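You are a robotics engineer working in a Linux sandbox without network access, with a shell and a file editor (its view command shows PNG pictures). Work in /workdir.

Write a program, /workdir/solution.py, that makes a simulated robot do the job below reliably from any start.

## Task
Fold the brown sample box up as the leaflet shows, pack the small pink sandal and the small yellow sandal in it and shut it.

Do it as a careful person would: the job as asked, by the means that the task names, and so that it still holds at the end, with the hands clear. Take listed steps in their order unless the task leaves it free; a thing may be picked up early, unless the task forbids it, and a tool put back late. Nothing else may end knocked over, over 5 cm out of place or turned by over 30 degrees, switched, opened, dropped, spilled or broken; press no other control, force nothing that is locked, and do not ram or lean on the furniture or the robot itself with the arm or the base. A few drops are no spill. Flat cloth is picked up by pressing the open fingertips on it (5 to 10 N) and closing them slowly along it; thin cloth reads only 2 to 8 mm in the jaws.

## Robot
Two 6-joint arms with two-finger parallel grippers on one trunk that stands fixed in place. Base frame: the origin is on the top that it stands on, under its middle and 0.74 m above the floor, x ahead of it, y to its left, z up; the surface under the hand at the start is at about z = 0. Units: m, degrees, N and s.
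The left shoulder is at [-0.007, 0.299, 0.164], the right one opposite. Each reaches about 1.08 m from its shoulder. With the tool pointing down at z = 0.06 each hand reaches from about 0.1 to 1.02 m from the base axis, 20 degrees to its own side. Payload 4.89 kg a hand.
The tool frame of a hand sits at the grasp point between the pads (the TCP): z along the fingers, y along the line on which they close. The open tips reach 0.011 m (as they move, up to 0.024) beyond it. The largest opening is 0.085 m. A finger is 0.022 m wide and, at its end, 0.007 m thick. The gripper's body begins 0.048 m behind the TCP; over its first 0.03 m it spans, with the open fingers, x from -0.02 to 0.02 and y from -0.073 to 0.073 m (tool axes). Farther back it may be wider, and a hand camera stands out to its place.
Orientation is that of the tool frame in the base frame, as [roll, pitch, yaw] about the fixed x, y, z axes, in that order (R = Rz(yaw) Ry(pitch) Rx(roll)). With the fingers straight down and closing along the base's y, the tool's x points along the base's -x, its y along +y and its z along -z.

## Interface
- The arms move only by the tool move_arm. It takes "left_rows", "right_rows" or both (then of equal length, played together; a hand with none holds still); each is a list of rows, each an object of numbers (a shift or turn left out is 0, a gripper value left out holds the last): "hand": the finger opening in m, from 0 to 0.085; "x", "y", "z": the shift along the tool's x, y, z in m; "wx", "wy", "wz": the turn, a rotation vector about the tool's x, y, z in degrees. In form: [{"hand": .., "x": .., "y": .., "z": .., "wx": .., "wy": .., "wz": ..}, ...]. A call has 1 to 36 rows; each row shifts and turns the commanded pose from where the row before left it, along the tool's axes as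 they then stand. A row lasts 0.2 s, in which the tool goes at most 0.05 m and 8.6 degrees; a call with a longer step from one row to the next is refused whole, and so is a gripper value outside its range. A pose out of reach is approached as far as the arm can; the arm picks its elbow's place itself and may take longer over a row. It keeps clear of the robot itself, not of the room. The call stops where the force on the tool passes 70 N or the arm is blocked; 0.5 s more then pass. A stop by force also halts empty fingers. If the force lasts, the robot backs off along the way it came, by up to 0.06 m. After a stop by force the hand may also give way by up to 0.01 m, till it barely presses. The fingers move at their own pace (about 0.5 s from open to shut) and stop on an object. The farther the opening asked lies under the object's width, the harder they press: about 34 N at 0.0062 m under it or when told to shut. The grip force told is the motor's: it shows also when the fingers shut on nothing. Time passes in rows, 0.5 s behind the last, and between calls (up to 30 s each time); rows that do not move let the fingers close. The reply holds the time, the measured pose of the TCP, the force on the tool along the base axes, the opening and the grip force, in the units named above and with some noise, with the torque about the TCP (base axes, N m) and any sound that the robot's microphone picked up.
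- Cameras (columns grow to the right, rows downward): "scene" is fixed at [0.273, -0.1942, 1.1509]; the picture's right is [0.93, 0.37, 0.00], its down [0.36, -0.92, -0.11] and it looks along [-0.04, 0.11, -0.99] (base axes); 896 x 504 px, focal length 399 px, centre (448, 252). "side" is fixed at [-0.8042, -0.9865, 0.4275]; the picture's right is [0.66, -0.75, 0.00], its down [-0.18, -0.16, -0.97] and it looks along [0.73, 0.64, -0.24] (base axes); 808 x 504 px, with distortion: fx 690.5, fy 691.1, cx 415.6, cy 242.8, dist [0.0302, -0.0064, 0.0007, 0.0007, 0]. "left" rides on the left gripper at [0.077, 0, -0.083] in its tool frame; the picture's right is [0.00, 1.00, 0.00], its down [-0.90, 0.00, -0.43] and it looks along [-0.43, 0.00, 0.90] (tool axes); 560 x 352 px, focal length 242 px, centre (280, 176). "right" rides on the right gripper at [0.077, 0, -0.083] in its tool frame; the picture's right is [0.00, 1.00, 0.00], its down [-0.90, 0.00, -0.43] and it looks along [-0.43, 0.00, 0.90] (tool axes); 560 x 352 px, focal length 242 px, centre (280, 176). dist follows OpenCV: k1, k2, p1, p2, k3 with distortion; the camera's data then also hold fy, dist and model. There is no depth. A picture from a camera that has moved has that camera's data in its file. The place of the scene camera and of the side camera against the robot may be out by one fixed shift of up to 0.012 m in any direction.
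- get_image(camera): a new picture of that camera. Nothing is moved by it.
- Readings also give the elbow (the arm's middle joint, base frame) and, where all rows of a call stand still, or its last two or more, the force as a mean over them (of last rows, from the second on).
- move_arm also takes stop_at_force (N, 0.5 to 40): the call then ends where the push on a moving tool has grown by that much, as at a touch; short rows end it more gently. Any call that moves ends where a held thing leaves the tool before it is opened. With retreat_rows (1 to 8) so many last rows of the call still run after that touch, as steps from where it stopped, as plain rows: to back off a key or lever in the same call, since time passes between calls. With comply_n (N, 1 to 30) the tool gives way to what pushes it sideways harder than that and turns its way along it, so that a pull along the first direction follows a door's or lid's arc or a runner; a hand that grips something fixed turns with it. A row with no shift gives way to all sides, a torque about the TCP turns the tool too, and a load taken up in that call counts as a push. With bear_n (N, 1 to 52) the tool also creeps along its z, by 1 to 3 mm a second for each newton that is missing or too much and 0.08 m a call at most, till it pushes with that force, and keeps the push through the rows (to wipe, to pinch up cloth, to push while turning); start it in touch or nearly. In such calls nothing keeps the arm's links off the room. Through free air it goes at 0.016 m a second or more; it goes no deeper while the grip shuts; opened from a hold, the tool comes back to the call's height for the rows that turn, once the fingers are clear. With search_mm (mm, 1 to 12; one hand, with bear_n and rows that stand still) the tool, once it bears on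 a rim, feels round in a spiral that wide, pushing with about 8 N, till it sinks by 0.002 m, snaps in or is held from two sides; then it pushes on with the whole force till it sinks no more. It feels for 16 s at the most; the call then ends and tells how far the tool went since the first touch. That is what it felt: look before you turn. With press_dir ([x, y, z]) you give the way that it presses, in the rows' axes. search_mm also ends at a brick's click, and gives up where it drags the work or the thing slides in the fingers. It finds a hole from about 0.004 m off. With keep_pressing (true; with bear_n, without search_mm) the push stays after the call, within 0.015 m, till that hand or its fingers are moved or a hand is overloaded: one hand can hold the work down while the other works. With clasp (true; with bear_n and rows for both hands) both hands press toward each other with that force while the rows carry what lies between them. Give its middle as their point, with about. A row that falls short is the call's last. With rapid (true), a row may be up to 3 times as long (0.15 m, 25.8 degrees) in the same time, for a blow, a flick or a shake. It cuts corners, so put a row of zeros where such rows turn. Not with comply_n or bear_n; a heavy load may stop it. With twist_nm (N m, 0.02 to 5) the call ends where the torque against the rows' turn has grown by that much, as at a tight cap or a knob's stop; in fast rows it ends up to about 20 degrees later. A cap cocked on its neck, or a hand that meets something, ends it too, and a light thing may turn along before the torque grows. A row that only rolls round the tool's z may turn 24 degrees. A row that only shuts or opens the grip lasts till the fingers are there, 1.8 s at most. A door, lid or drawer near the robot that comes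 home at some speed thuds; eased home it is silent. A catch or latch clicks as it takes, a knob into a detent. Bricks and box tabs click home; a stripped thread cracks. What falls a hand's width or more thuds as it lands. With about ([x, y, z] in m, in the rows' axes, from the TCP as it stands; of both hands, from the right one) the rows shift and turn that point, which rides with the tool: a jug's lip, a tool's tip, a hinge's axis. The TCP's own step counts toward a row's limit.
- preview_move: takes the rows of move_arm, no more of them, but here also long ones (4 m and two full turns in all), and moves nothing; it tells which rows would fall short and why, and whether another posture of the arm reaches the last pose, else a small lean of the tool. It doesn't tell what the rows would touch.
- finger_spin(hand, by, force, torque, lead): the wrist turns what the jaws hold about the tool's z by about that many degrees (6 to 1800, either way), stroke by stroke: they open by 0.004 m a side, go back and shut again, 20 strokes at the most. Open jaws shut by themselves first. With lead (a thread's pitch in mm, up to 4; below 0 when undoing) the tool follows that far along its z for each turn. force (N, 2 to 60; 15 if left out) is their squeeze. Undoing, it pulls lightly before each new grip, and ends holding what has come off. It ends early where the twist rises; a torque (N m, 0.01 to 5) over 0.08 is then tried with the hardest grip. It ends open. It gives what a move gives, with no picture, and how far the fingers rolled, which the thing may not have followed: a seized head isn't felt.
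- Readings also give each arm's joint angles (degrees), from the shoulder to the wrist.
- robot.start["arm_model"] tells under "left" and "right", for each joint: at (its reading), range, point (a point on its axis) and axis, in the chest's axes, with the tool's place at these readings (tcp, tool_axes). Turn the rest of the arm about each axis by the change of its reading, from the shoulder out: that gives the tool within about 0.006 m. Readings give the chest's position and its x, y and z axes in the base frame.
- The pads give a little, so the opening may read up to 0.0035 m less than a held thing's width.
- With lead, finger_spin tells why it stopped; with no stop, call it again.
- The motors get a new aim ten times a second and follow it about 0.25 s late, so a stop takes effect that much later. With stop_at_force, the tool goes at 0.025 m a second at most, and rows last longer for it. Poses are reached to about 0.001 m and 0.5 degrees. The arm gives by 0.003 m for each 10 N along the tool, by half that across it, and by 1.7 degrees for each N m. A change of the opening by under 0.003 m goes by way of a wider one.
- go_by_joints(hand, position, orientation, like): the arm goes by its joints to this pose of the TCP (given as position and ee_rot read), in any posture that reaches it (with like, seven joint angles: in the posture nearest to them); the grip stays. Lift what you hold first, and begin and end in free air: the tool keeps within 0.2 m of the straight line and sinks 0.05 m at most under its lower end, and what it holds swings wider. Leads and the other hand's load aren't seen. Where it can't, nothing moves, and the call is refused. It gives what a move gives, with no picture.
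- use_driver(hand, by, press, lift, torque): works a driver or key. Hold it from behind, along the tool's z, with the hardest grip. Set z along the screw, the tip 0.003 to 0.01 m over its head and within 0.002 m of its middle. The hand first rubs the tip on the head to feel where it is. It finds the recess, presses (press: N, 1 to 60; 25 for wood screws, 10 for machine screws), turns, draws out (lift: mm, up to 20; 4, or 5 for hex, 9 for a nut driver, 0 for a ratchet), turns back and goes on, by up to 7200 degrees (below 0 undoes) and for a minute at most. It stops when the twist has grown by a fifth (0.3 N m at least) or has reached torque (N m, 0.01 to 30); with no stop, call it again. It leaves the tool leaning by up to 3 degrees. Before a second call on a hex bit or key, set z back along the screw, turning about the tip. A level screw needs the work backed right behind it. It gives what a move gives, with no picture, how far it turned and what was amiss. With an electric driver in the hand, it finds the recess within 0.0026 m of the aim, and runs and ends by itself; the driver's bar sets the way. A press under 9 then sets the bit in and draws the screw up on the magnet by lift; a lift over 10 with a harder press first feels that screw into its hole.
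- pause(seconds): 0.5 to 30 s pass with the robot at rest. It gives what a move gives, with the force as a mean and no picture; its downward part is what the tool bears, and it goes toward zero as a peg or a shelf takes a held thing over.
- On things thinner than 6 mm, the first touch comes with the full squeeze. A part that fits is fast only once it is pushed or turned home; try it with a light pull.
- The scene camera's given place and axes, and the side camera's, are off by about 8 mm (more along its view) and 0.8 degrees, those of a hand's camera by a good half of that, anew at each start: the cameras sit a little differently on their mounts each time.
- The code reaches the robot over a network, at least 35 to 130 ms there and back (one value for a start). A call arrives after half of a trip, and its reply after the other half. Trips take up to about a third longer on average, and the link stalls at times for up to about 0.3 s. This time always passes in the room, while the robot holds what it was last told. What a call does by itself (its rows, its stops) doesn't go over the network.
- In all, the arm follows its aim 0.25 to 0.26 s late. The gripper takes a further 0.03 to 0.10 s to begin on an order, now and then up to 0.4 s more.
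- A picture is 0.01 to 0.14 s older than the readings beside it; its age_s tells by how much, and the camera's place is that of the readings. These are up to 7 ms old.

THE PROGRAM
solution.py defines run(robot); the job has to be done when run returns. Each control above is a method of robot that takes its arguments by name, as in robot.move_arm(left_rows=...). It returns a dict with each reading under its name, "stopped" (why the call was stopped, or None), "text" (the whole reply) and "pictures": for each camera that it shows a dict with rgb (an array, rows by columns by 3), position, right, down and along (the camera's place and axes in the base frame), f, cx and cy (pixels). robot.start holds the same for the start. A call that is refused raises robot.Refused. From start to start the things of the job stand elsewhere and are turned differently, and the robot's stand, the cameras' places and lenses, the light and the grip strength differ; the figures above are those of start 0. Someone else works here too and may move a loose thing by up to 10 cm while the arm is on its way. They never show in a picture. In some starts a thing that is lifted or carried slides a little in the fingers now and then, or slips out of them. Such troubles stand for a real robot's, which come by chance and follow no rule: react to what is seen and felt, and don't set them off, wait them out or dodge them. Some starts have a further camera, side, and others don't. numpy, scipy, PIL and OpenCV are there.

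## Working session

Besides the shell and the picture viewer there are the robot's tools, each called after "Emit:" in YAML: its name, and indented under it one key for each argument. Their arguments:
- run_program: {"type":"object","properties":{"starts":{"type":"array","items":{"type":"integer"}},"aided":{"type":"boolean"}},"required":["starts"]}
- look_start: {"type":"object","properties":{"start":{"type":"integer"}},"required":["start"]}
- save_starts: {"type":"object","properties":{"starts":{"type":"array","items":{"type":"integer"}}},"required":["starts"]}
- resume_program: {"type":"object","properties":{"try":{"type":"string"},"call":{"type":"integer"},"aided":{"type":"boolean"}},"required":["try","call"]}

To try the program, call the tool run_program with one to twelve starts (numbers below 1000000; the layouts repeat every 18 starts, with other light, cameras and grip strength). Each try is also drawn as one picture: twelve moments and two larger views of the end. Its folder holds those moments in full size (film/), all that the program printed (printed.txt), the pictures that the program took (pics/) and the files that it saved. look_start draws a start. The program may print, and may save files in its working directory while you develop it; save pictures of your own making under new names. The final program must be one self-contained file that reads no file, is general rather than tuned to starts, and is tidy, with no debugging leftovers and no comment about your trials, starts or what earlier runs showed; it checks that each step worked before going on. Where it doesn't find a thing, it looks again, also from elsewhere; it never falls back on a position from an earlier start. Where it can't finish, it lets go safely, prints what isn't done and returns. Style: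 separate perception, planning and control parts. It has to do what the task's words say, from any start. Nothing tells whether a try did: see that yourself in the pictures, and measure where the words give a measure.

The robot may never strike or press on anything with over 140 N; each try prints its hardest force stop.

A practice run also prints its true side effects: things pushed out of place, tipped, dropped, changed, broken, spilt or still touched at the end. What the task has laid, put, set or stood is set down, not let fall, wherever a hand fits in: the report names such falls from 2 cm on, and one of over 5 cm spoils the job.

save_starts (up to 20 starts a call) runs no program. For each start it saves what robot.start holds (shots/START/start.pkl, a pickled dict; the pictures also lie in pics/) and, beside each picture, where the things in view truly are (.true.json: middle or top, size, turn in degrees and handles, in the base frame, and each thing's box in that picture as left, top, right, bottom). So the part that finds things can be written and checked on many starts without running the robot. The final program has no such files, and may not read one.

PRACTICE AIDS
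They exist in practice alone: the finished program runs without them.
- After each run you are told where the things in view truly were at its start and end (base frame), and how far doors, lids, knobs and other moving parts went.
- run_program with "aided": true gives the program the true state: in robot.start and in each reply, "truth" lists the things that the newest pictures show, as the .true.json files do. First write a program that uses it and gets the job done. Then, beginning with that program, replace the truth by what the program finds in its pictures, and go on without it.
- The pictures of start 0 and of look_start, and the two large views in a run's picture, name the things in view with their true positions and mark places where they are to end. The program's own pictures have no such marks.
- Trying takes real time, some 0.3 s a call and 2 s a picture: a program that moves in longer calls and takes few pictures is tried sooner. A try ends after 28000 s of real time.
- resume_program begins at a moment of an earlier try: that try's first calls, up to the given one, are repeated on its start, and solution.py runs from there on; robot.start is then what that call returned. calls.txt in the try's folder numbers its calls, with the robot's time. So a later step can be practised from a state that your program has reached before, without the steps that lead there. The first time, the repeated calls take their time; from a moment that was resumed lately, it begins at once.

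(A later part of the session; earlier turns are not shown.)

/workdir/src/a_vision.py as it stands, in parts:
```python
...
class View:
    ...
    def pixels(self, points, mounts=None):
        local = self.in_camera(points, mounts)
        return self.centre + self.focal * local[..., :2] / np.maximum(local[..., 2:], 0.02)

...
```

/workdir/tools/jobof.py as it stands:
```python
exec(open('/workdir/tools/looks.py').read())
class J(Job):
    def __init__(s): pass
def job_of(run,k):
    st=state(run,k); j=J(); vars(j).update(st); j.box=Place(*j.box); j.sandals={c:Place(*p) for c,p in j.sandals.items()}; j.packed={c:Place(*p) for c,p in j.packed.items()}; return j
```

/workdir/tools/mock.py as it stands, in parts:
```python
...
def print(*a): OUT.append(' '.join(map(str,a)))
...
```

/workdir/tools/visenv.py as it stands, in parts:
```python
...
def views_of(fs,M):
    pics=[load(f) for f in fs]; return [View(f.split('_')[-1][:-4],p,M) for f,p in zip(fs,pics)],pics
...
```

```bash
cd /workdir && sed -n 1,140p src/e_fold.py && cat src/z_dev.py tools/looks.py; diff <(cat src/[a-y]_*.py) old/final_v2.py
```

```text
# ----------------------------------------------------------------------------------------------
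# Planning: the folds
# ----------------------------------------------------------------------------------------------

SIDE_FOLD, EAR_FOLD, WING_FOLD, FLAP_FOLD = 174, 165, 178, 120
EAR_GRIP, GUIDE_V, FLAP_REST, TUCK_GAP = (0.053, 0.034), 0.0745, 62, 23.5
FINGER, LEDGE, RAKE = 0.0065, (0.0145, 0.009), -4


class Crease:
    """A crease that lies on the table, with the panel that hangs on it."""

    def __init__(self, middle, out, reach):
        self.middle, self.out, self.reach = middle + CARD / 2 * UP, out, reach
        self.along = cross(UP, out)

    def ray(self, angle):
        return cosd(angle) * self.out + sind(angle) * UP

    def point(self, angle, radius, along=0.0):
        return self.middle + along * self.along + radius * self.ray(angle)

    def grasp(self, angle, along, camera, opening, radius=0.05):
        return self.point(angle, radius, along), frame(-self.ray(angle), camera * self.along), opening


def side_crease(box, side):
    return Crease(box.at(side * HALF_U, 0), side * box.u, WALL + 0.0005)


def behind(angle):
    """Where upright closed fingertips stand from the spot that they touch on a panel at that angle."""
    share = np.interp(angle, (115, 150), (1, 0))
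    return FINGER + share * (LEDGE[0] - FINGER), -share * LEDGE[1]


class Stroke:
    """Closed fingertips on a flat panel: they push on its edge while it rises, then on its back."""

    def __init__(self, crease, along, yaw, lean):
        self.crease, self.along, self.lean = crease, along, lean
        self.axes = pointing_down(azimuth(crease.out) + yaw)
        self.start = self.at(crease.reach + FINGER + 0.009, 0.006, RAKE)

    def at(self, out, up, lean=0.0, along=None):
        """The fingertips that far out from the crease and over the table."""
        crease = self.crease
        tip = crease.point(0, out, self.along if along is None else along) + (up - CARD / 2) * UP
        return tip_pose(tip, turn(crease.along, lean) @ self.axes)

    def prise(self, radius, depth):
        """The arc on which friction takes the edge along."""
        return [self.at(radius * cosd(angle) + FINGER, radius * sind(angle) - depth, RAKE)
                for angle in (3, 7, 13, 20, 28, 36, 44, 52, 60, 68)]

    def pose(self, angle):
        reach = self.crease.reach
        if angle <= 90:
            return self.at(reach * cosd(angle) + LEDGE[0] - 0.002, max(0.002, reach * sind(angle) - 0.019))
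        out, up = behind(angle)
        return self.at((reach - 0.008) * cosd(angle) + out - 0.002, (reach - 0.008) * sind(angle) + up,
                       self.lean * np.interp(angle, (90, 135), (0, 1)),
                       np.interp(angle, (90, 150), (self.along, np.clip(self.along, -0.055, 0.055))))

    def arc(self, first, last, size):
        return [self.pose(angle) for angle in steps(first, last, size)]


def strokes(crease, places, last):
    """The ways to fold a flat panel over; places tells, for each place along its edge, the ways to pin the card."""
    for along, holds in places.items():
        for lean in (0, 25):
            for yaw in (90, -90):
                stroke = Stroke(crease, along, yaw, lean)
                yield lean * 2e-4, [raised(stroke.start, 0.085), stroke.start] + stroke.arc(45, last, 45), holds, stroke


def side_strokes(box, side, last):
    crease = side_crease(box, side)
    return strokes(crease, {along: pins([crease.point(0, -depth, along) + CARD / 2 * UP for depth in (0.12, 0.15, 0.18)])
                            for along in (0.0, -0.04, 0.04, -0.07, 0.07)}, last)


def wing_strokes(box, side, last):
    holds = pins([box.at(-side * u, v, CARD) for u in (0.02, 0.06) for v in (-0.175, -0.23, -0.28)])
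    holds += pins([box.at(-side * u, -0.12, CARD) for u in (-0.02, 0.02)], 0.004)
    return strokes(Crease(box.at(side * WING_U, -0.2425), side * box.u, WING), dict.fromkeys((0.0, 0.025, -0.025), holds), last)


def flap_strokes(box, last):
    holds = pins([box.at(u, v, CARD) for u in (0.0, 0.05, -0.05) for v in (-0.165, -0.195)])
    return strokes(Crease(box.at(0, FLAP_V), -box.v, FLAP), dict.fromkeys((0.0, 0.03, -0.03, 0.055, -0.055), holds), last)


def ear_twists(box, side, end, first):
    """An ear is grasped from above and turned round its upright crease, lifted a little where it passes the flat wall's edge."""
    corner, out = box.at(side * HALF_U, end * EAR_V, EAR_GRIP[1]), side * box.u
    holds = pins([box.at(u, v, CARD) for u, v in ((0, 0.18), (0.08, 0.19), (-0.08, 0.19), (-side * 0.04, -end * 0.03),
                                                  (0, -0.18), (0.08, -0.22), (0.12, -0.25), (0.07, -0.335))])
    for lean in (0, 15, -15):
        for camera in (1, -1):
            path = []
            for angle in (first, *steps(first, EAR_FOLD, 20)):
                ray = cosd(angle) * end * box.v - sind(angle) * out
                lift = bool(path) * np.interp(angle, (30, 70), (5, 0))
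                axes = frame(-cosd(lean - lift) * UP - sind(lean - lift) * ray, camera * ray)
                radius = EAR_GRIP[0] - 0.01 * sind(lean) - EAR_GRIP[1] * sind(lift)
                path.append(tip_pose(corner + radius * ray + EAR_GRIP[0] * sind(lift) * UP, axes))
            yield abs(lean) * 2e-4, [backed(opened(path[0], 0.035), 0.06), *path[::2], path[-1]], holds, path


class FrontStroke(Stroke):
    """Leaning fingertips get under the inner wall, so that it takes the front wall up with it; then they lay it level."""

    def pose(self, angle):
        front, length = np.interp(angle, (50, 145), (0, 90)), INNER_V - 0.002 - HALF_V
        lean, reach = self.lean * np.interp(angle, (15, 65, 145, 170), (0, 1, 1, 0)), self.crease.reach
        if angle + lean <= 90:
            radius, out, up = reach, LEDGE[0] - 0.002, -0.019
        else:
            radius, out, up = np.interp(angle, (65, 130, 145, 176), (reach - 0.01, 0.031, 0.033, 0.04)), *behind(angle + lean)
        height = CARD + length * sind(front) + radius * sind(angle) - out * sind(lean) + up * cosd(lean)
        return self.at(length * (cosd(front) - 1) + radius * cosd(angle) + out * cosd(lean) + up * sind(lean),
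                       max(0.002 + FINGER * sind(lean), height), lean)

    def jaws(self, *stations):
        """The poses for stations (out, up, opening, lean) of the inner fingertip, with out counted from the box's middle."""
        poses = [(self.at(out - INNER_V + 0.002, up, lean), opening, lean) for out, up, opening, lean in stations]
        return [tip_pose(position + tip_reach(0) * axes[:, 2] + opening / 2 * self.crease.ray(-lean), axes, opening)
                for (position, axes, _), opening, lean in poses]

    def catch(self):
        """One finger holds the inner wall down while the other gets behind the front wall."""
        return self.jaws(*((0.052, 0.068, opening, 0) for opening in steps(0, 0.07, 0.01)), (0.052, 0.054, 0.07, 0))

    def catch_limp(self):
        """An inner wall that was folded before is smoothed out; it is too limp to lift the front wall far, so the jaws open early."""
        return self.jaws(*((out, up, 0, 0) for out, up in (
            (0.16, 0.12), (0.07, 0.12), (0.07, 0.06), (0.1, 0.04), (0.17, 0.03), (0.195, CARD), (0.195, 0.09), (0.22, 0.09),


import time, pickle, json, sys, base64, traceback
np.set_printoptions(suppress=True,linewidth=200)
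_AIM=open('aims.txt','w'); _LOG=open('log.txt','w')
def log(*a): _print(*a,file=_LOG,flush=True)
_print=print; _T0=time.time(); LIMIT=2400
def print(*a): log('PRINT',*a); _print(*a)
SHORT={'front':'fw','top':'wt','inner':'iw','back':'bw','lid':'lid','flap':'lf'}
for _s,_n in ((1,'l'),(-1,'r')): SHORT.update({('side',_s):_n+'s',('wing',_s):_n+'lw',('ear',_s,1):_n+'fe',('ear',_s,-1):_n+'be'})
class Spy:
    def __init__(s,robot):
        s.job=None; s.r=robot; s.start=robot.start; s.n=0; s.T={}; s.take(robot.start); s.Refused=robot.Refused; s.t=0; s.last=''
    def mark(s):
        j=s.job; d={k:v for k,v in vars(j).items() if k not in('robot','arms') and not callable(v)}
        P=lambda p:p and (*map(float,p.origin[:2]),float(p.angle))
        d['box']=P(j.box); d['sandals']={c:P(p) for c,p in j.sandals.items()}; d['aim']=j.arms.aim; d['packed']={c:P(p) for c,p in j.packed.items()}
        _print(json.dumps([s.n,base64.b64encode(pickle.dumps(d)).decode()]),file=_AIM,flush=True)
    def take(s,rep):
        if 'truth' in rep: s.T.update({t['name'].replace('brown sample box','').strip() or 'box':t for t in rep['truth']})
        s.t=rep.get('time',getattr(s,'t',0))
    def __getattr__(s,k):
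        def f(**kw):
            if time.time()-_T0>LIMIT: raise TimeoutError('WATCHDOG')
            t0=time.time(); rep=getattr(s.r,k)(**kw); t0=time.time()-t0
            if k!='preview_move': s.n+=1
            s.take(rep)
            if k=='move_arm':
                who=[fr for fr in traceback.extract_stack() if fr.name not in('f','send','move','must','grip','settle','push','bear_down')][-1]
                nt=[l[:170] for l in rep['text'].split('\n') if l and not re.match(r'(time|left_|right_|chest|left joints|right joints)',l) and 'stops so far' not in l]
                h=[h for h in HANDS if h+'_rows' in kw][0]; B=s.job.box or Place(0,0,0); A=angles(s); old=set(s.last.split()); s.last=A; x=s.T.get('box')
                log(' #%d'%s.n,who.name,h[0],len(kw[h+'_rows']),(B.local(np.array(rep[h+'_position']))*1000).round().astype(int),'F',(np.array(rep[h+'_contact_force'])@B.axes).round(1 if who.name=='raise_panel' else 0).astype(float if who.name=='raise_panel' else int),'w%.1f'%(rep[h+'_gripper_width']*1000),
                    x and (B.local(np.array(x['centre']))[:2]*1000).round().astype(int),x and round(wrap(x['yaw']+180-B.angle)),x and x['tilt'] or '',' '.join(a for a in A.split() if a not in old),'SLOW%.0f'%t0 if t0>6+len(kw[h+'_rows']) else '',*nt)
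            return rep
        return f
def true_angles(spy): return {(''.join(w[0] for w in k.split()) if ' ' in k else k):v['now'] for k,v in spy.T.items() if 'now' in v}
def angles(spy): return ' '.join('%s=%.0f'%(k,v) for k,v in sorted(true_angles(spy).items()) if abs(v)>0.7)+''.join(' shirt=%.0f,%.0f'%tuple(2*round(500*x) for x in t['centre'][:2]) for k,t in spy.T.items() if k=='grey t-shirt')
def true_box(spy):
    T=spy.T; b=T['box']; az=b['yaw']+180; B=Place(*b['centre'][:2],az); d=[]
    for k,t in T.items():
        if k in('lid flap','inner wall','lid') and 'pivot' in t and t['pivot'][2]<0.006:
            l=B.local(np.array(t['pivot'])); d.append((l[1],l[0]))
    if d:
        d=np.array(d); az-=math.degrees((d[:,0]*d[:,1]).sum()/(d[:,0]**2).sum())
    return Place(*b['centre'][:2],az)
def true_sandal(spy,c):
    t=spy.T.get('small %s sandal'%c); return t and Place(*t['centre'][:2],t['yaw'])
fmt=lambda p:p and '(%.0f,%.0f,%.1f)'%(*p.origin[:2]*1000,p.angle)
dif=lambda a,b:a and b and '[%.1f %.1f %.1f]'%(*b.local(a.origin)[:2]*1000,wrap(a.angle-b.angle))
def begin(robot):
    spy=Spy(robot); job=spy.job=Job(spy); G=globals()
    if RESUME:
        spy.n=RESUME[0]; d=pickle.loads(base64.b64decode(RESUME[1])); job.arms.aim=d.pop('aim'); vars(job).update(d)
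        job.box=job.box and Place(*job.box); job.sandals={c:Place(*p) for c,p in job.sandals.items()}; job.packed={c:Place(*job.packed[c]) if isinstance(job.packed,dict) else Place(*job.box.local(job.sandals[c].origin)[:2],job.sandals.pop(c).angle-job.box.angle) for c in job.packed}
    def wrapf(name,after):
        old=G[name]
        def new(*a,**k):
            t=time.time(); r=old(*a,**k); after(r,time.time()-t,*a); return r
        G[name]=new
    def seen(f,t,*a):
        A=true_angles(spy)
        log('FIT #%d t%.0f'%(spy.n,spy.t),fmt(f.box),'box' in spy.T and dif(f.box,true_box(spy)),f.agreed,f.denied,(f.spread[:3]*(1000,1000,1)).round(1),'' if f.sound else 'UNSOUND',
            ' '.join('%s=%.0f/%.0f'%(SHORT[c],v,A.get(SHORT[c],999)) for c,v in f.angles.items() if abs(v)>2 or abs(A.get(SHORT[c],0))>2).replace('/999',''),'%.1fs'%t)
    wrapf('track_box',seen)
    wrapf('plan_pair',lambda r,t,*a:log('pair',round(r[0],3),r[1] and (r[1][0],int(r[1][1]),int(r[1][2])),'%.1fs'%t))
    wrapf('plan_transfer',lambda r,t,*a:log('transfer',round(r[0],3),r[1] and (r[1][0],*r[1][1],fmt(r[1][2][1])),'%.1fs'%t))
    wrapf('plan_legs',lambda r,t,*a:(t>2 or r is None) and log('legs',r and [h for h,p in r],'%.1fs'%t))
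    def ss(r,t,views,c,low,high):
        T=true_sandal(spy,c)
        if high[0]-low[0]<0.2 or (r and T and not r.near(T,0.012,10)): log('sandal',c,fmt(r),dif(r,T),T and (spy.T['small %s sandal'%c]['centre'][2],spy.T['small %s sandal'%c]['tilt']))
    wrapf('search_sandal',ss)
    old=job.persist
    def persist(what,done,action,*a):
        def act():
            log('STEP',what,'#%d t%.0f'%(spy.n,spy.t),time.strftime('%X'),fmt(job.box),'box' in spy.T and dif(job.box,true_box(spy))); spy.mark(); action()
        old(what,done,act,*a)
    job.persist=persist
    return spy,job
def run(robot):
    spy,job=begin(robot)
    try: main(spy,job)
    except Exception as e: log('EXC',repr(e)[:300],[(f.name,f.lineno) for f in traceback.extract_tb(e.__traceback__)])
    spy.mark(); log('END #%d t%.0f'%(spy.n,spy.t),time.strftime('%X'),angles(spy))
exec(open('/workdir/tools/visenv.py').read())
import base64
SHORT={'front':'fw','top':'wt','inner':'iw','back':'bw','lid':'lid','flap':'lf'}
for _s,_n in ((1,'l'),(-1,'r')): SHORT.update({('side',_s):_n+'s',('wing',_s):_n+'lw',('ear',_s,1):_n+'fe',('ear',_s,-1):_n+'be'})
LONG={v:k for k,v in SHORT.items()}
def state(run,k=-1):
    L=[json.loads(l) for l in open(f'/workdir/runs/{run}/aims.txt')]; return pickle.loads(base64.b64decode(L[k][1]))
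def looks(run):
    d=f'/workdir/runs/{run}'; fs=[f for f in sorted(glob.glob(d+'/pics/*.png')) if '/000_' not in f]
    ns=[int(l.split()[0]) for l in open(d+'/calls.txt') if 'get_image' in l]; pic=dict(zip(ns,fs)); M=state(run)['mounts']
    for l in open(d+'/log.txt'):
        if l.startswith('FIT'):
            n=int(l.split()[1][1:]); x,y,a=map(float,re.search(r'\((.*?)\)',l)[1].split(','))
            est,tru=dict(FLAT),dict(FLAT)
            for k,e,t in re.findall(r'(\w+)=(-?\d+)(?:/(-?\d+))?',l): est[LONG[k]]=float(e); tru[LONG[k]]=float(t or e)
            f=[pic[i] for i in range(n-2,n+1) if i in pic]
            yield n,f,Place(x/1000,y/1000,a),est,tru,M
655c655
<          "right": [(vec(0.36, -0.42, 0.3), pointing_down(180), 0.0), (vec(-0.225, -0.64, 0.35), pointing_down(38), 0.0)]}
---
>          "right": [(vec(0.36, -0.42, 0.3), pointing_down(180), 0.0), (vec(-0.235, -0.625, 0.35), pointing_down(35), 0.0)]}
917,922d916
< def ways_out(place):
<     """For each course, the places along a straight way from the given one."""
<     return [[Place(*(place.origin + far * heading(course))[:2], place.angle) for far in steps(0, 0.11, 0.01)]
<             for course in range(0, 360, 10)]
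< 
< 
1635,1643d1628
<     def look_round(self, target):
<         """Views of the target from several sides, by all cameras."""
<         views = []
<         for hand in HANDS[::-1]:
<             self.arms.reach(self.room(), {OTHER[hand]: RESTS[OTHER[hand]][-1]})
<             views += [self.peer(target, distance, yaw, (hand,)) for distance, yaw in ((0.36, 180), (0.3, -90), (0.27, 0))]
<             views += self.views("scene")
<         return views
< 
1648c1633,1637
<         views += self.look_round(search_box(views, FLAT, *WORK_AREA, range(0, 360, 4)).at(0.02, 0.02))
---
>         target = search_box(views, FLAT, *WORK_AREA, range(0, 360, 4)).at(0.02, 0.02)
>         for hand in HANDS[::-1]:
>             self.arms.reach(self.room(), {OTHER[hand]: RESTS[OTHER[hand]][-1]})
>             views += [self.peer(target, distance, yaw, (hand,)) for distance, yaw in ((0.36, 180), (0.3, -90), (0.27, 0))]
>             views += self.views("scene")
1653,1656c1642
<         self.map_table(views)
< 
<     def map_table(self, views):
<         views = [*views, self.peer(vec(0.16, 0.14, 0), 0.34, 0, ("left",)), *self.views("scene")]
---
>         views += [self.peer(vec(0.16, 0.14, 0), 0.34, 0, ("left",)), *self.views("scene")]
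1735c1721
<         """Slides the flat blank straight out from under what lies on it, and sees how far that has come along."""
---
>         """Slides the flat blank out from under what lies on it."""
1738,1740c1724,1725
<         way = min(ways_out(self.box), key=lambda way: self.overlap(way).sum())
<         self.drag(way[np.argmin(self.overlap(way))])
<         self.map_table(self.look_round(self.box.at(0.05, -0.05)))
---
>         places = places_round(self.box, 0.1, (0,))
>         self.drag(places[np.argmin(self.overlap(places))])
```

```bash
cd /workdir && cat tools/top.py; ls runs | grep -E "^09[5-8]" | tr '\n' ' '; for r in runs/097_*; do echo $r; grep -E "DRAG|PRINT|EXC|STEP" $r/log.txt | cut -c1-170; grep CORNERS $r/log.txt | cut -c1-200| tail -1; done
```

```text
exec(open('/workdir/tools/jobof.py').read())
def top(f,M,j=None,S=800):
    v,p=views_of([f],M); xs=np.arange(0.6,0.1,-1/S); ys=np.arange(0.15,-0.35,-1/S)
    P=np.stack([*np.meshgrid(xs,ys,indexing='ij'),np.zeros((len(xs),len(ys)))],-1)
    im=cv2.remap(np.ascontiguousarray(p[0]['rgb'][...,::-1]),v[0].pixels(P).astype('f'),None,1)
    px=lambda q:(int((0.15-q[1])*S),int((0.6-q[0])*S))
    if j:
        for h in j.heaps: cv2.circle(im,px(h[0]),int(h[2]*S),(0,0,255),1)
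    cv2.putText(im,f.split('start')[1].replace('/pics',''),(5,20),0,0.6,(0,255,255),2)
    return im
095_start59 095_start60 095_start61 095_start62 095_start63 095_start64 095_start65 095_start66 095_start67 095_start74 095_start75 096_start60 096_start67 097_start114 097_start24 097_start42 097_start6 097_start60 097_start67 097_start78 097_start96 098_start24 098_start42 098_start6 098_start60 098_start78 098_start96 runs/097_start114
STEP find the box #0 t0 16:30:04 None None
STEP pull the blank clear #23 t43 16:30:35 (141,-187,88.1) [0.7 0.8 -0.1]
DRAG (141,-187,88.1) -> (124,-286,88.1) overlap [ 0.084 -0.   ]
STEP pull the blank clear #67 t135 16:33:39 (125,-286,85.9) [-0.3 0.6 -0.2]
DRAG (125,-286,85.9) -> (106,-309,85.9) overlap [ 0.028 -0.   ]
STEP fold the left side up #99 t194 16:34:33 (104,-314,86.2) [0.4 1.8 0.1]
PRINT Trouble with the step 'fold the left side up': no room to work on the box
STEP fold the left side up #105 t211 16:34:54 (104,-314,86.1) [-0.4 1.6 0.1]
PRINT Trouble with the step 'fold the left side up': no room to work on the box
STEP fold the left side up #108 t211 16:35:15 (105,-314,86.1) [-0.1 1.3 0.0]
PRINT Trouble with the step 'fold the left side up': no room to work on the box
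STEP fold the left side up #111 t211 16:35:42 (105,-314,86.1) [-0.1 1.3 0.0]
PRINT Trouble with the step 'fold the left side up': no room to work on the box
STEP fold the left side up #114 t211 16:36:10 (105,-314,86.1) [-0.1 1.3 0.0]
PRINT Trouble with the step 'fold the left side up': no room to work on the box
STEP fold the left side up #117 t211 16:36:35 (105,-314,86.1) [-0.1 1.3 0.0]
PRINT Trouble with the step 'fold the left side up': no room to work on the box
STEP fold the left side up #120 t211 16:36:57 (105,-314,86.1) [-0.1 1.3 0.0]
PRINT Trouble with the step 'fold the left side up': no room to work on the box
STEP fold the left side up #123 t211 16:37:20 (105,-314,86.1) [-0.1 1.3 0.0]
PRINT Trouble with the step 'fold the left side up': no room to work on the box
EXC Failed('fold the left side up') [('run', 2048), ('main', 2069), ('work', 1946), ('p', 2057), ('persist', 2043), ('persist', 1716)]
CORNERS {'name': 'grey t-shirt', 'centre': [0.416, -0.047, 0.042], 'corners': [[0.333, -0.108, 0.027], [0.446, -0.191, 0.009], [0.526, -0.007, 0.002], [0.353, 0.108, 0.02]], 'top_z': 0.131}
runs/097_start24
STEP find the box #0 t0 16:29:44 None None
STEP pull the blank clear #23 t44 16:30:18 (142,-187,88.2) [0.8 0.4 0.0]
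DRAG (142,-187,88.2) -> (124,-286,88.2) overlap [ 0.091 -0.   ]
STEP pull the blank clear #67 t126 16:32:23 (137,-210,86.8) [0.4 1.0 0.1]
DRAG (137,-210,86.8) -> (125,-279,86.8) overlap [ 0.055 -0.   ]
STEP pull the blank clear #100 t188 16:34:11 (130,-281,86.4) [0.8 -0.2 -0.1]
DRAG (130,-281,86.4) -> (123,-321,86.4) overlap [ 0.03 -0.  ]
STEP fold the left side up #132 t248 16:34:55 (122,-328,84.5) [0.8 0.0 0.0]
PRINT Trouble with the step 'fold the left side up': no room to work on the box
STEP fold the left side up #135 t248 16:35:13 (122,-328,84.7) [1.2 -0.3 0.1]
PRINT Trouble with the step 'fold the left side up': no room to work on the box
STEP fold the left side up #138 t248 16:35:36 (122,-328,84.7) [1.3 -0.3 0.1]
PRINT Trouble with the step 'fold the left side up': no room to work on the box
STEP fold the left side up #141 t248 16:35:59 (123,-328,84.7) [1.3 -0.4 0.1]
PRINT Trouble with the step 'fold the left side up': no room to work on the box
STEP fold the left side up #144 t248 16:36:18 (123,-328,84.6) [1.3 -0.4 0.1]
PRINT Trouble with the step 'fold the left side up': no room to work on the box
STEP fold the left side up #147 t248 16:36:39 (123,-328,84.6) [1.3 -0.4 0.1]
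PRINT Trouble with the step 'fold the left side up': no room to work on the box
STEP fold the left side up #150 t248 16:36:59 (123,-328,84.6) [1.4 -0.5 0.1]
PRINT Trouble with the step 'fold the left side up': no room to work on the box
STEP fold the left side up #153 t248 16:37:21 (123,-328,84.6) [1.3 -0.5 0.1]
PRINT Trouble with the step 'fold the left side up': no room to work on the box
EXC Failed('fold the left side up') [('run', 2048), ('main', 2069), ('work', 1946), ('p', 2057), ('persist', 2043), ('persist', 1716)]
CORNERS {'name': 'grey t-shirt', 'centre': [0.422, -0.042, 0.043], 'corners': [[0.346, -0.11, 0.028], [0.463, -0.179, 0.007], [0.531, -0.003, 0.002], [0.351, 0.108, 0.019]], 'top_z': 0.133}
runs/097_start42
STEP find the box #0 t0 16:29:44 None None
STEP pull the blank clear #23 t44 16:30:19 (142,-186,88.3) [1.5 0.1 0.1]
DRAG (142,-186,88.3) -> (142,-276,88.3) overlap [ 0.086 -0.   ]
STEP pull the blank clear #67 t133 16:33:14 (146,-266,84.6) [-0.1 1.6 0.1]
DRAG (146,-266,84.6) -> (126,-301,84.6) overlap [ 0.033 -0.   ]
STEP fold the left side up #100 t194 16:34:04 (124,-307,83.3) [0.4 0.5 0.3]
DRAG (124,-307,83.3) -> (124,-282,83.3) overlap [-0. -0.]
STEP fold the right side up #133 t253 16:35:01 (126,-282,83.5) [1.2 0.4 0.2]
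EXC Failed('stop') [('run', 2048), ('main', 2069), ('work', 1949), ('p', 2056)]
CORNERS {'name': 'grey t-shirt', 'centre': [0.429, -0.035, 0.043], 'corners': [[0.335, -0.072, 0.032], [0.495, -0.173, 0.006], [0.537, 0.009, 0.004], [0.35, 0.108, 0.019]], 'top_z': 0.137}
runs/097_start6
STEP find the box #0 t0 16:29:44 None None
STEP pull the blank clear #23 t44 16:30:19 (142,-188,88.1) [0.0 -0.1 -0.1]
DRAG (142,-188,88.1) -> (156,-267,88.1) overlap [0.083 0.013]
STEP pull the blank clear #67 t128 16:32:16 (149,-210,85.9) [0.1 0.9 0.1]
DRAG (149,-210,85.9) -> (125,-276,85.9) overlap [ 0.064 -0.   ]
STEP pull the blank clear #99 t189 16:34:10 (124,-279,85.8) [-0.3 1.3 0.1]
DRAG (124,-279,85.8) -> (94,-331,85.8) overlap [ 0.05 -0.  ]
STEP pull the blank clear #132 t252 16:35:20 (99,-325,85.7) [-0.5 1.8 0.2]
DRAG (99,-325,85.7) -> (61,-358,85.7) overlap [ 0.03 -0.  ]
STEP pull the blank clear #165 t313 16:36:23 (64,-355,85.8) [-0.7 0.9 0.1]
DRAG (64,-355,85.8) -> (33,-380,85.8) overlap [ 0.023 -0.   ]
STEP fold the left side up #198 t370 16:37:01 (33,-384,85.5) [-0.6 0.6 0.2]
DRAG (33,-384,85.5) -> (-42,-359,85.5) overlap [-0. -0.]
PRINT Trouble with the step 'fold the left side up': no room to slide the blank
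STEP fold the left side up #201 t370 16:37:28 (34,-384,85.4) [-1.3 0.3 0.1]
DRAG (34,-384,85.4) -> (-41,-359,85.4) overlap [-0. -0.]
PRINT Trouble with the step 'fold the left side up': no room to slide the blank
STEP fold the left side up #204 t370 16:37:54 (34,-384,85.4) [-1.2 0.2 0.1]
DRAG (34,-384,85.4) -> (-41,-359,85.4) overlap [-0. -0.]
PRINT Trouble with the step 'fold the left side up': no room to slide the blank
STEP fold the left side up #207 t370 16:38:10 (34,-384,85.4) [-1.1 0.2 0.1]
DRAG (34,-384,85.4) -> (-41,-359,85.4) overlap [-0. -0.]
PRINT Trouble with the step 'fold the left side up': no room to slide the blank
STEP fold the left side up #210 t370 16:38:25 (34,-384,85.4) [-1.0 0.1 0.1]
DRAG (34,-384,85.4) -> (-41,-359,85.4) overlap [-0. -0.]
PRINT Trouble with the step 'fold the left side up': no room to slide the blank
STEP fold the left side up #213 t370 16:38:39 (34,-384,85.4) [-1.0 0.1 0.1]
DRAG (34,-384,85.4) -> (-41,-359,85.4) overlap [-0. -0.]
PRINT Trouble with the step 'fold the left side up': no room to slide the blank
STEP fold the left side up #216 t370 16:38:51 (34,-384,85.4) [-1.0 0.1 0.0]
DRAG (34,-384,85.4) -> (-41,-359,85.4) overlap [-0. -0.]
PRINT Trouble with the step 'fold the left side up': no room to slide the blank
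STEP fold the left side up #219 t370 16:39:03 (34,-384,85.4) [-1.0 0.1 0.1]
DRAG (34,-384,85.4) -> (-41,-359,85.4) overlap [-0. -0.]
PRINT Trouble with the step 'fold the left side up': no room to slide the blank
EXC Failed('fold the left side up') [('run', 2048), ('main', 2069), ('work', 1946), ('p', 2057), ('persist', 2043), ('persist', 1716)]
CORNERS {'name': 'grey t-shirt', 'centre': [0.39, -0.084, 0.039], 'corners': [[0.308, -0.18, 0.029], [0.373, -0.237, 0.002], [0.507, -0.084, 0.002], [0.378, 0.097, 0.02]], 'top_z': 0.122}
runs/097_start60
STEP find the box #0 t0 16:29:44 None None
STEP pull the blank clear #23 t43 16:30:20 (141,-188,88.1) [-0.1 0.6 -0.1]
PRINT Trouble with the step 'pull the blank clear': the jaws missed the yellow sandal or lost it
STEP pull the blank clear #40 t69 16:30:36 (141,-188,88.0) [-0.1 0.8 -0.2]
DRAG (141,-188,88.0) -> (141,-278,88.0) overlap [0.088 0.006]
STEP pull the blank clear #84 t155 16:33:39 (146,-268,84.9) [-0.1 1.0 0.1]
DRAG (146,-268,84.9) -> (126,-303,84.9) overlap [ 0.03 -0.  ]
STEP pull the blank clear #116 t214 16:34:39 (124,-311,84.7) [0.3 0.6 -0.1]
DRAG (124,-311,84.7) -> (121,-320,84.7) overlap [ 0.009 -0.   ]
STEP fold the left side up #148 t271 16:35:15 (121,-320,84.6) [-0.2 -0.5 -0.0]
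PRINT Trouble with the step 'fold the left side up': no room to work on the box
STEP fold the left side up #151 t271 16:35:42 (120,-322,84.9) [-1.6 0.5 0.3]
PRINT Trouble with the step 'fold the left side up': no room to work on the box
STEP fold the left side up #154 t271 16:36:07 (120,-321,84.9) [-1.3 0.4 0.3]
PRINT Trouble with the step 'fold the left side up': no room to work on the box
STEP fold the left side up #157 t271 16:36:29 (121,-321,84.8) [-1.0 0.4 0.2]
PRINT Trouble with the step 'fold the left side up': no room to work on the box
STEP fold the left side up #160 t271 16:36:45 (121,-321,84.8) [-0.7 0.2 0.2]
PRINT Trouble with the step 'fold the left side up': no room to work on the box
STEP fold the left side up #163 t271 16:37:03 (121,-321,84.8) [-0.6 0.2 0.2]
PRINT Trouble with the step 'fold the left side up': no room to work on the box
STEP fold the left side up #166 t271 16:37:29 (121,-320,84.7) [-0.4 0.1 0.2]
PRINT Trouble with the step 'fold the left side up': no room to work on the box
STEP fold the left side up #169 t271 16:37:54 (121,-320,84.7) [-0.3 0.1 0.1]
PRINT Trouble with the step 'fold the left side up': no room to work on the box
EXC Failed('fold the left side up') [('run', 2048), ('main', 2069), ('work', 1946), ('p', 2057), ('persist', 2043), ('persist', 1716)]
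CORNERS {'name': 'grey t-shirt', 'centre': [0.422, -0.045, 0.042], 'corners': [[0.333, -0.083, 0.025], [0.463, -0.189, 0.002], [0.527, 0.006, 0.002], [0.352, 0.108, 0.02]], 'top_z': 0.131}
runs/097_start67
STEP find the box #0 t0 16:29:59 None None
STEP pull the blank clear #23 t43 16:30:29 (231,-194,0.7) [0.2 0.7 -0.0]
DRAG (231,-194,0.7) -> (185,-233,0.7) overlap [ 0.058 -0.   ]
STEP fold the left side up #75 t170 16:32:25 (191,-234,2.2) [0.4 0.3 -0.0]
DRAG (191,-234,2.2) -> (166,-234,2.2) overlap [ 0.001 -0.   ]
STEP fold the right side up #112 t231 16:33:23 (165,-236,2.5) [0.3 1.0 -3.2]
EXC Failed('stop') [('run', 2048), ('main', 2069), ('work', 1949), ('p', 2056)]
CORNERS {'name': 'grey t-shirt', 'centre': [0.43, -0.019, 0.047], 'corners': [[0.309, -0.012, 0.013], [0.485, -0.132, 0.001], [0.541, 0.015, 0.002], [0.35, 0.108, 0.018]], 'top_z': 0.145}
runs/097_start78
STEP find the box #0 t0 16:30:06 None None
STEP pull the blank clear #23 t45 16:30:38 (142,-188,88.1) [0.1 0.3 -0.1]
DRAG (142,-188,88.1) -> (97,-266,88.1) overlap [ 0.081 -0.   ]
STEP pull the blank clear #67 t131 16:32:24 (134,-198,87.8) [-0.1 0.3 -0.0]
DRAG (134,-198,87.8) -> (89,-252,87.8) overlap [ 0.069 -0.   ]
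STEP pull the blank clear #98 t192 16:34:33 (90,-254,87.7) [-0.2 -0.1 0.0]
DRAG (90,-254,87.7) -> (70,-289,87.7) overlap [ 0.03 -0.  ]
STEP fold the left side up #130 t252 16:35:23 (66,-294,86.6) [-0.5 0.5 0.1]
PRINT Trouble with the step 'fold the left side up': no room to work on the box
STEP fold the left side up #133 t252 16:35:49 (67,-295,86.6) [-1.0 -0.2 0.1]
PRINT Trouble with the step 'fold the left side up': no room to work on the box
STEP fold the left side up #136 t252 16:36:15 (67,-295,86.6) [-0.8 -0.2 0.1]
PRINT Trouble with the step 'fold the left side up': no room to work on the box
STEP fold the left side up #139 t252 16:36:39 (67,-295,86.5) [-0.6 -0.3 0.1]
PRINT Trouble with the step 'fold the left side up': no room to work on the box
STEP fold the left side up #142 t252 16:37:02 (67,-294,86.5) [-0.5 -0.3 0.0]
PRINT Trouble with the step 'fold the left side up': no room to work on the box
STEP fold the left side up #145 t252 16:37:32 (67,-294,86.5) [-0.3 -0.3 0.0]
PRINT Trouble with the step 'fold the left side up': no room to work on the box
STEP fold the left side up #148 t252 16:37:58 (67,-294,86.5) [-0.3 -0.3 0.0]
PRINT Trouble with the step 'fold the left side up': no room to work on the box
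STEP fold the left side up #151 t252 16:38:18 (67,-294,86.5) [-0.2 -0.3 0.0]
PRINT Trouble with the step 'fold the left side up': no room to work on the box
EXC Failed('fold the left side up') [('run', 2048), ('main', 2069), ('work', 1946), ('p', 2057), ('persist', 2043), ('persist', 1716)]
CORNERS {'name': 'grey t-shirt', 'centre': [0.421, -0.034, 0.044], 'corners': [[0.308, -0.012, 0.012], [0.44, -0.179, 0.008], [0.535, -0.001, 0.004], [0.351, 0.108, 0.019]], 'top_z': 0.14}
runs/097_start96
STEP find the box #0 t0 16:30:01 None None
STEP pull the blank clear #23 t43 16:30:32 (143,-188,87.9) [-0.0 -0.9 -0.2]
DRAG (143,-188,87.9) -> (143,-268,87.9) overlap [0.083 0.003]
STEP pull the blank clear #68 t130 16:33:19 (149,-258,84.1) [-0.3 0.1 -0.0]
DRAG (149,-258,84.1) -> (123,-289,84.1) overlap [ 0.036 -0.   ]
STEP fold the left side up #100 t189 16:34:08 (119,-295,83.1) [0.3 0.2 -0.0]
DRAG (119,-295,83.1) -> (119,-270,83.1) overlap [-0.     0.004]
STEP fold the right side up #134 t246 16:35:03 (121,-272,83.2) [0.2 -0.7 -0.0]
EXC Failed('stop') [('run', 2048), ('main', 2069), ('work', 1949), ('p', 2056)]
CORNERS {'name': 'grey t-shirt', 'centre': [0.429, -0.031, 0.044], 'corners': [[0.329, -0.06, 0.035], [0.488, -0.169, 0.002], [0.537, 0.015, 0.004], [0.35, 0.108, 0.019]], 'top_z': 0.139}
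```

```bash
cd /workdir && cat > /tmp/t.py <<'E'
exec(open('/workdir/tools/jobof.py').read())
def top(f,M,j=None,S=700):
    v,p=views_of([f],M); xs=np.arange(0.65,-0.15,-1/S); ys=np.arange(0.3,-0.6,-1/S)
    P=np.stack([*np.meshgrid(xs,ys,indexing='ij'),np.zeros((len(xs),len(ys)))],-1)
    im=cv2.remap(np.ascontiguousarray(p[0]['rgb'][...,::-1]),v[0].pixels(P).astype('f'),None,1)
    px=lambda q:(int((0.3-q[1])*S),int((0.65-q[0])*S))
    if j:
        for h in j.heaps: cv2.circle(im,px(h[0]),int(h[2]*S),(0,0,255),1)
    return im
run='097_start60'
fs=sorted(glob.glob(f'/workdir/runs/{run}/pics/*scene.png'))
print(fs)
j0=job_of(run,1); j=job_of(run,-1)
cv2.imwrite('/workdir/v/p.png',np.hstack([top(fs[3],j.mounts,j0),top(fs[-1],j.mounts,j)]))
E
python3 /tmp/t.py; cat exp/pull.py; for r in runs/098_*; do echo $r; grep -vE "FIT|pair|transfer|sandal" $r/log.txt | cut -c1-170 | tail -12; done
```

```text
['/workdir/runs/097_start60/pics/000_scene.png', '/workdir/runs/097_start60/pics/001_scene.png', '/workdir/runs/097_start60/pics/013_scene.png', '/workdir/runs/097_start60/pics/025_scene.png', '/workdir/runs/097_start60/pics/028_scene.png', '/workdir/runs/097_start60/pics/046_scene.png', '/workdir/runs/097_start60/pics/047_scene.png', '/workdir/runs/097_start60/pics/067_scene.png', '/workdir/runs/097_start60/pics/076_scene.png', '/workdir/runs/097_start60/pics/088_scene.png', '/workdir/runs/097_start60/pics/100_scene.png', '/workdir/runs/097_start60/pics/103_scene.png', '/workdir/runs/097_start60/pics/105_scene.png', '/workdir/runs/097_start60/pics/113_scene.png', '/workdir/runs/097_start60/pics/124_scene.png', '/workdir/runs/097_start60/pics/135_scene.png', '/workdir/runs/097_start60/pics/138_scene.png', '/workdir/runs/097_start60/pics/140_scene.png', '/workdir/runs/097_start60/pics/148_scene.png',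 '/workdir/runs/097_start60/pics/159_scene.png', '/workdir/runs/097_start60/pics/169_scene.png', '/workdir/runs/097_start60/pics/172_scene.png', '/workdir/runs/097_start60/pics/173_scene.png', '/workdir/runs/097_start60/pics/176_scene.png', '/workdir/runs/097_start60/pics/179_scene.png', '/workdir/runs/097_start60/pics/182_scene.png', '/workdir/runs/097_start60/pics/185_scene.png', '/workdir/runs/097_start60/pics/188_scene.png', '/workdir/runs/097_start60/pics/191_scene.png', '/workdir/runs/097_start60/pics/194_scene.png']
def main(spy,job):
    import random,os
    job.survey(); arms=job.arms; b=job.box
    V={'swing_back':((0,-0.08),0.08,24,(0.0,-0.035,-33),1.15),
       'swing_back2':((0,-0.08),0.08,24,(-0.04,-0.02,-30),1.15),
       'diag':((-0.04,-0.06),0.0,14,(-0.1,-0.07,0),1.3)}
    name=random.choice(['swing_back','swing_back','swing_back2','swing_back2','diag'])
    (u,v),w,N,(dx,dy,da),gain=V[name]
    log('VARIANT',name,os.getcwd())
    opts=[]
    for yaw in (0,180):
      for lean,to in [(0,0)]:
        path=[tip_pose(Place(b.origin[0]+s*dx,b.origin[1]+s*dy,b.angle+s*da).at(u,v,CARD),pointing_down(b.angle+yaw+s*da),w) for s in np.linspace(0,gain,21)]
        opts.append((0,[raised(path[0],HOVER)]+path))
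    hand,n=job.hover(opts,'slide'); path=opts[n][1][1:]
    spy.mark()
    arms.pin(hand,path[0],N)
    dz=arms.aim[hand][0][2]-path[0][0][2]
    rest=[raised(p,dz) for p in path[1:]+path[-1:]*2]
    for _ in range(3):
        st,done=arms.send(hand,rest,bear_n=N)
        if not spy.r and 0 or not arms.reading['stopped']: break
        rest=rest[done-1:]
        arms.must(hand,raised(rest[0],0.006)); arms.bear_down(hand,raised(rest[0],-dz),N)
    arms.aim[hand]=(*arms.pose(hand),w)
    arms.settle(hand,raised(arms.aim[hand],0.12))
    job.box=Place(b.origin[0]+dx,b.origin[1]+dy,b.angle+da); job.look()
    log('CORNERS',spy.T['grey t-shirt'])
    job.peer(vec(0.4,-0.13,0),0.3,90)
runs/098_start24
 #25 pin l 2 [  0 -79  20] F [ 1 -1  0] w79.8 [-1  0] 0   
 #26 pin l 2 [  0 -79  15] F [ 3  1 12] w81.8 [-1  0] 0  lid=1 
 #27 pin l 1 [  0 -80  14] F [ 6  2 24] w82.8 [-1  0] 0   
 #28 main l 22 [-70 -23 -12] F [ 9 -2 25] w88.0 [-40  25] -2   SLOW42
 #29 main l 5 [-69 -22  13] F [1 0 0] w82.8 [-39  26] -2    stopped in row 3 (left hand): the held thing left the tool; the commanded pose is now the measured one
 #30 main r 1 [-467  351  350] F [0 1 0] w0.0 [-39  26] -2   
 #31 main l 5 [-70 -21  45] F [1 0 0] w80.6 [-38  26] -2    stopped in row 3 (left hand): the held thing left the tool; the commanded pose is now the measured one
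 #32 main r 1 [-466  351  350] F [0 0 0] w0.0 [-38  26] -2   
 #33 main l 4 [-70 -22 106] F [-1  0  0] w80.6 [-38  26] -2   
CORNERS {'name': 'grey t-shirt', 'centre': [0.43, -0.019, 0.048], 'corners': [[0.31, -0.011, 0.013], [0.485, -0.132, 0.001], [0.541, 0.015, 0.002], [0.35, 0.108, 0.018]],
 #37 reach l 9 [ 100 -280  210] F [0 0 0] w0.0 [0 0] 0  lf=1 llw=1 shirt=424,-28 
END #38 t66 16:44:53 lf=1 llw=1 shirt=424,-28
runs/098_start42
 #24 reach l 12 [  1 -82  98] F [0 1 0] w79.5 [-2  0] 0   
 #25 pin l 2 [  0 -79  19] F [0 0 0] w79.5 [-2  0] 0   
 #26 pin l 2 [  0 -79  15] F [ 4  1 14] w81.9 [-2  0] 0  lid=1 
 #27 pin l 1 [  0 -79  14] F [ 3  1 19] w83.2 [-2  0] 0   
 #28 pin l 1 [  0 -79  14] F [ 7  2 24] w84.5 [-2  0] 0   
 #29 main l 22 [-69 -23 -12] F [11 -3 28] w88.2 [-38  26] -1   SLOW44
 #30 main l 5 [-70 -19  12] F [ 0 -1  0] w82.9 [-37  26] -1    stopped in row 3 (left hand): the held thing left the tool; the commanded pose is now the measured one
 #31 main r 1 [-464  353  349] F [0 0 0] w0.0 [-37  26] -1   
 #32 main l 5 [-70 -23 106] F [ 1 -1  0] w80.1 [-37  26] -1   
CORNERS {'name': 'grey t-shirt', 'centre': [0.43, -0.019, 0.048], 'corners': [[0.31, -0.011, 0.013], [0.485, -0.132, 0.001], [0.541, 0.015, 0.002], [0.35, 0.108, 0.018]],
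 #36 reach l 9 [  95 -279  211] F [0 0 1] w0.0 [0 0] 0  llw=1 shirt=418,-36 
END #37 t64 16:44:56 lid=1 llw=1 shirt=418,-36
runs/098_start6
 #5 reach r 13 [ 109 -146  266] F [1 0 0] w0.0 [ 142 -188] 88   
 #7 reach r 13 [ 114 -137  212] F [ 0 -1  0] w0.0 [ 142 -188] 88   
 #9 reach r 13 [  95 -148  180] F [-1  0  0] w0.0 [ 142 -188] 88   
 #12 reach r 36 [ -21 -757  325] F [-1  0 -1] w0.0 [ 142 -188] 88   
 #13 reach r 9 [-226 -639  352] F [0 0 0] w0.0 [ 142 -188] 88   
 #14 reach l 14 [ 111 -147  268] F [0 0 0] w0.0 [ 142 -188] 88   
 #16 reach l 13 [ 112 -138  210] F [ 0 -1  0] w0.0 [ 142 -188] 88   
 #18 reach l 35 [  96 -147  179] F [0 1 0] w0.0 [ 142 -188] 88   
 #21 reach l 9 [327  -4 248] F [-1  0  0] w0.0 [0 0] 0   
VARIANT diag /workdir/runs/098_start6
EXC Failed('no room to slide') [('run', 2048), ('main', 2065), ('hover', 1625), ('chosen', 1589)]
END #23 t44 16:43:48  shirt=430,-20
runs/098_start60
VARIANT swing_back /workdir/runs/098_start60
 #24 reach l 12 [  3 -79  96] F [ 1  0 -1] w80.1 [0 0] 0   
 #25 pin l 2 [ -2 -82  20] F [ 0  1 -1] w80.1 [0 0] 0   
 #26 pin l 2 [ -2 -82  15] F [ 2 -1  8] w81.4 [0 0] 0  lid=1 
 #27 pin l 2 [ -2 -82  14] F [ 6  2 21] w83.4 [0 0] 0   
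 #28 main l 22 [-90 -67 -12] F [ 8 -3 23] w88.0 [-41   0] -3  llw=1 SLOW41
 #29 main l 5 [-91 -67  21] F [0 0 0] w80.6 [-41   0] -2    stopped in row 3 (left hand): the held thing left the tool; the commanded pose is now the measured one
 #30 main r 1 [-461  353  350] F [-1 -1  0] w0.1 [-41   0] -2   
 #31 main l 5 [-89 -67 105] F [0 0 0] w80.5 [-41   0] -2   
CORNERS {'name': 'grey t-shirt', 'centre': [0.43, -0.019, 0.048], 'corners': [[0.31, -0.011, 0.013], [0.485, -0.132, 0.001], [0.541, 0.015, 0.002], [0.35, 0.108, 0.018]],
 #35 reach l 8 [ 108 -253  211] F [ 0 -1  1] w0.1 [0 0] 0  shirt=428,-24 
END #36 t62 16:44:54 llw=1 shirt=428,-24
runs/098_start78
 #25 pin l 2 [  0 -77  24] F [0 0 0] w80.2 [0 0] 0   
 #26 pin l 2 [  1 -79  15] F [0 3 7] w81.1 [1 0] 0  lid=1 
 #27 pin l 2 [  1 -79  14] F [ 8  0 22] w82.4 [1 0] 0   
 #28 main l 22 [-89 -65 -11] F [ 9 -1 25] w86.3 [-44  -3] -2  llw=1 SLOW45
 #29 main l 5 [-90 -63   9] F [1 0 6] w88.2 [-43  -3] -2    stopped in row 3 (left hand): the held thing left the tool; the commanded pose is now the measured one
 #30 main r 1 [-464  351  349] F [ 0  0 -1] w0.1 [-43  -2] -2   
 #31 main l 5 [-90 -64  35] F [0 1 0] w80.9 [-43  -3] -2    stopped in row 3 (left hand): the held thing left the tool; the commanded pose is now the measured one
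 #32 main r 1 [-464  352  349] F [1 1 0] w0.1 [-43  -3] -2   
 #33 main l 4 [-89 -65 107] F [-1 -1  0] w80.3 [-43  -3] -2   
CORNERS {'name': 'grey t-shirt', 'centre': [0.43, -0.019, 0.048], 'corners': [[0.31, -0.011, 0.013], [0.485, -0.132, 0.001], [0.541, 0.015, 0.002], [0.35, 0.108, 0.018]],
 #37 reach l 8 [ 107 -252  210] F [-1  0  0] w0.0 [0 0] 0  shirt=428,-24 
END #38 t65 16:44:49 llw=1 shirt=428,-24
runs/098_start96
VARIANT swing_back /workdir/runs/098_start96
 #24 reach l 13 [  2 -80  96] F [0 1 0] w80.3 [0 1] 0   
 #25 pin l 2 [ -1 -80  19] F [0 0 0] w80.3 [0 1] 0   
 #26 pin l 2 [  0 -81  15] F [ 2  1 12] w82.0 [0 1] 0  lid=1 
 #27 pin l 1 [  0 -81  14] F [ 7  2 20] w83.8 [0 1] 0   
 #28 main l 22 [-88 -67 -12] F [ 7 -5 22] w88.1 [-43  -1] -2  llw=2 SLOW40
 #29 main l 5 [-90 -66  12] F [0 0 3] w82.9 [-42  -1] -2    stopped in row 3 (left hand): the held thing left the tool; the commanded pose is now the measured one
 #30 main r 1 [-464  352  348] F [-1  0  0] w0.0 [-42  -1] -2   
 #31 main l 5 [-86 -66 107] F [-1  0 -1] w79.9 [-42  -1] -2   
CORNERS {'name': 'grey t-shirt', 'centre': [0.43, -0.019, 0.048], 'corners': [[0.31, -0.011, 0.013], [0.485, -0.132, 0.001], [0.541, 0.015, 0.002], [0.35, 0.108, 0.018]],
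 #35 reach l 8 [ 107 -252  210] F [0 0 0] w0.0 [0 1] 0  shirt=428,-24 
END #36 t61 16:44:43 llw=2 shirt=428,-24
```

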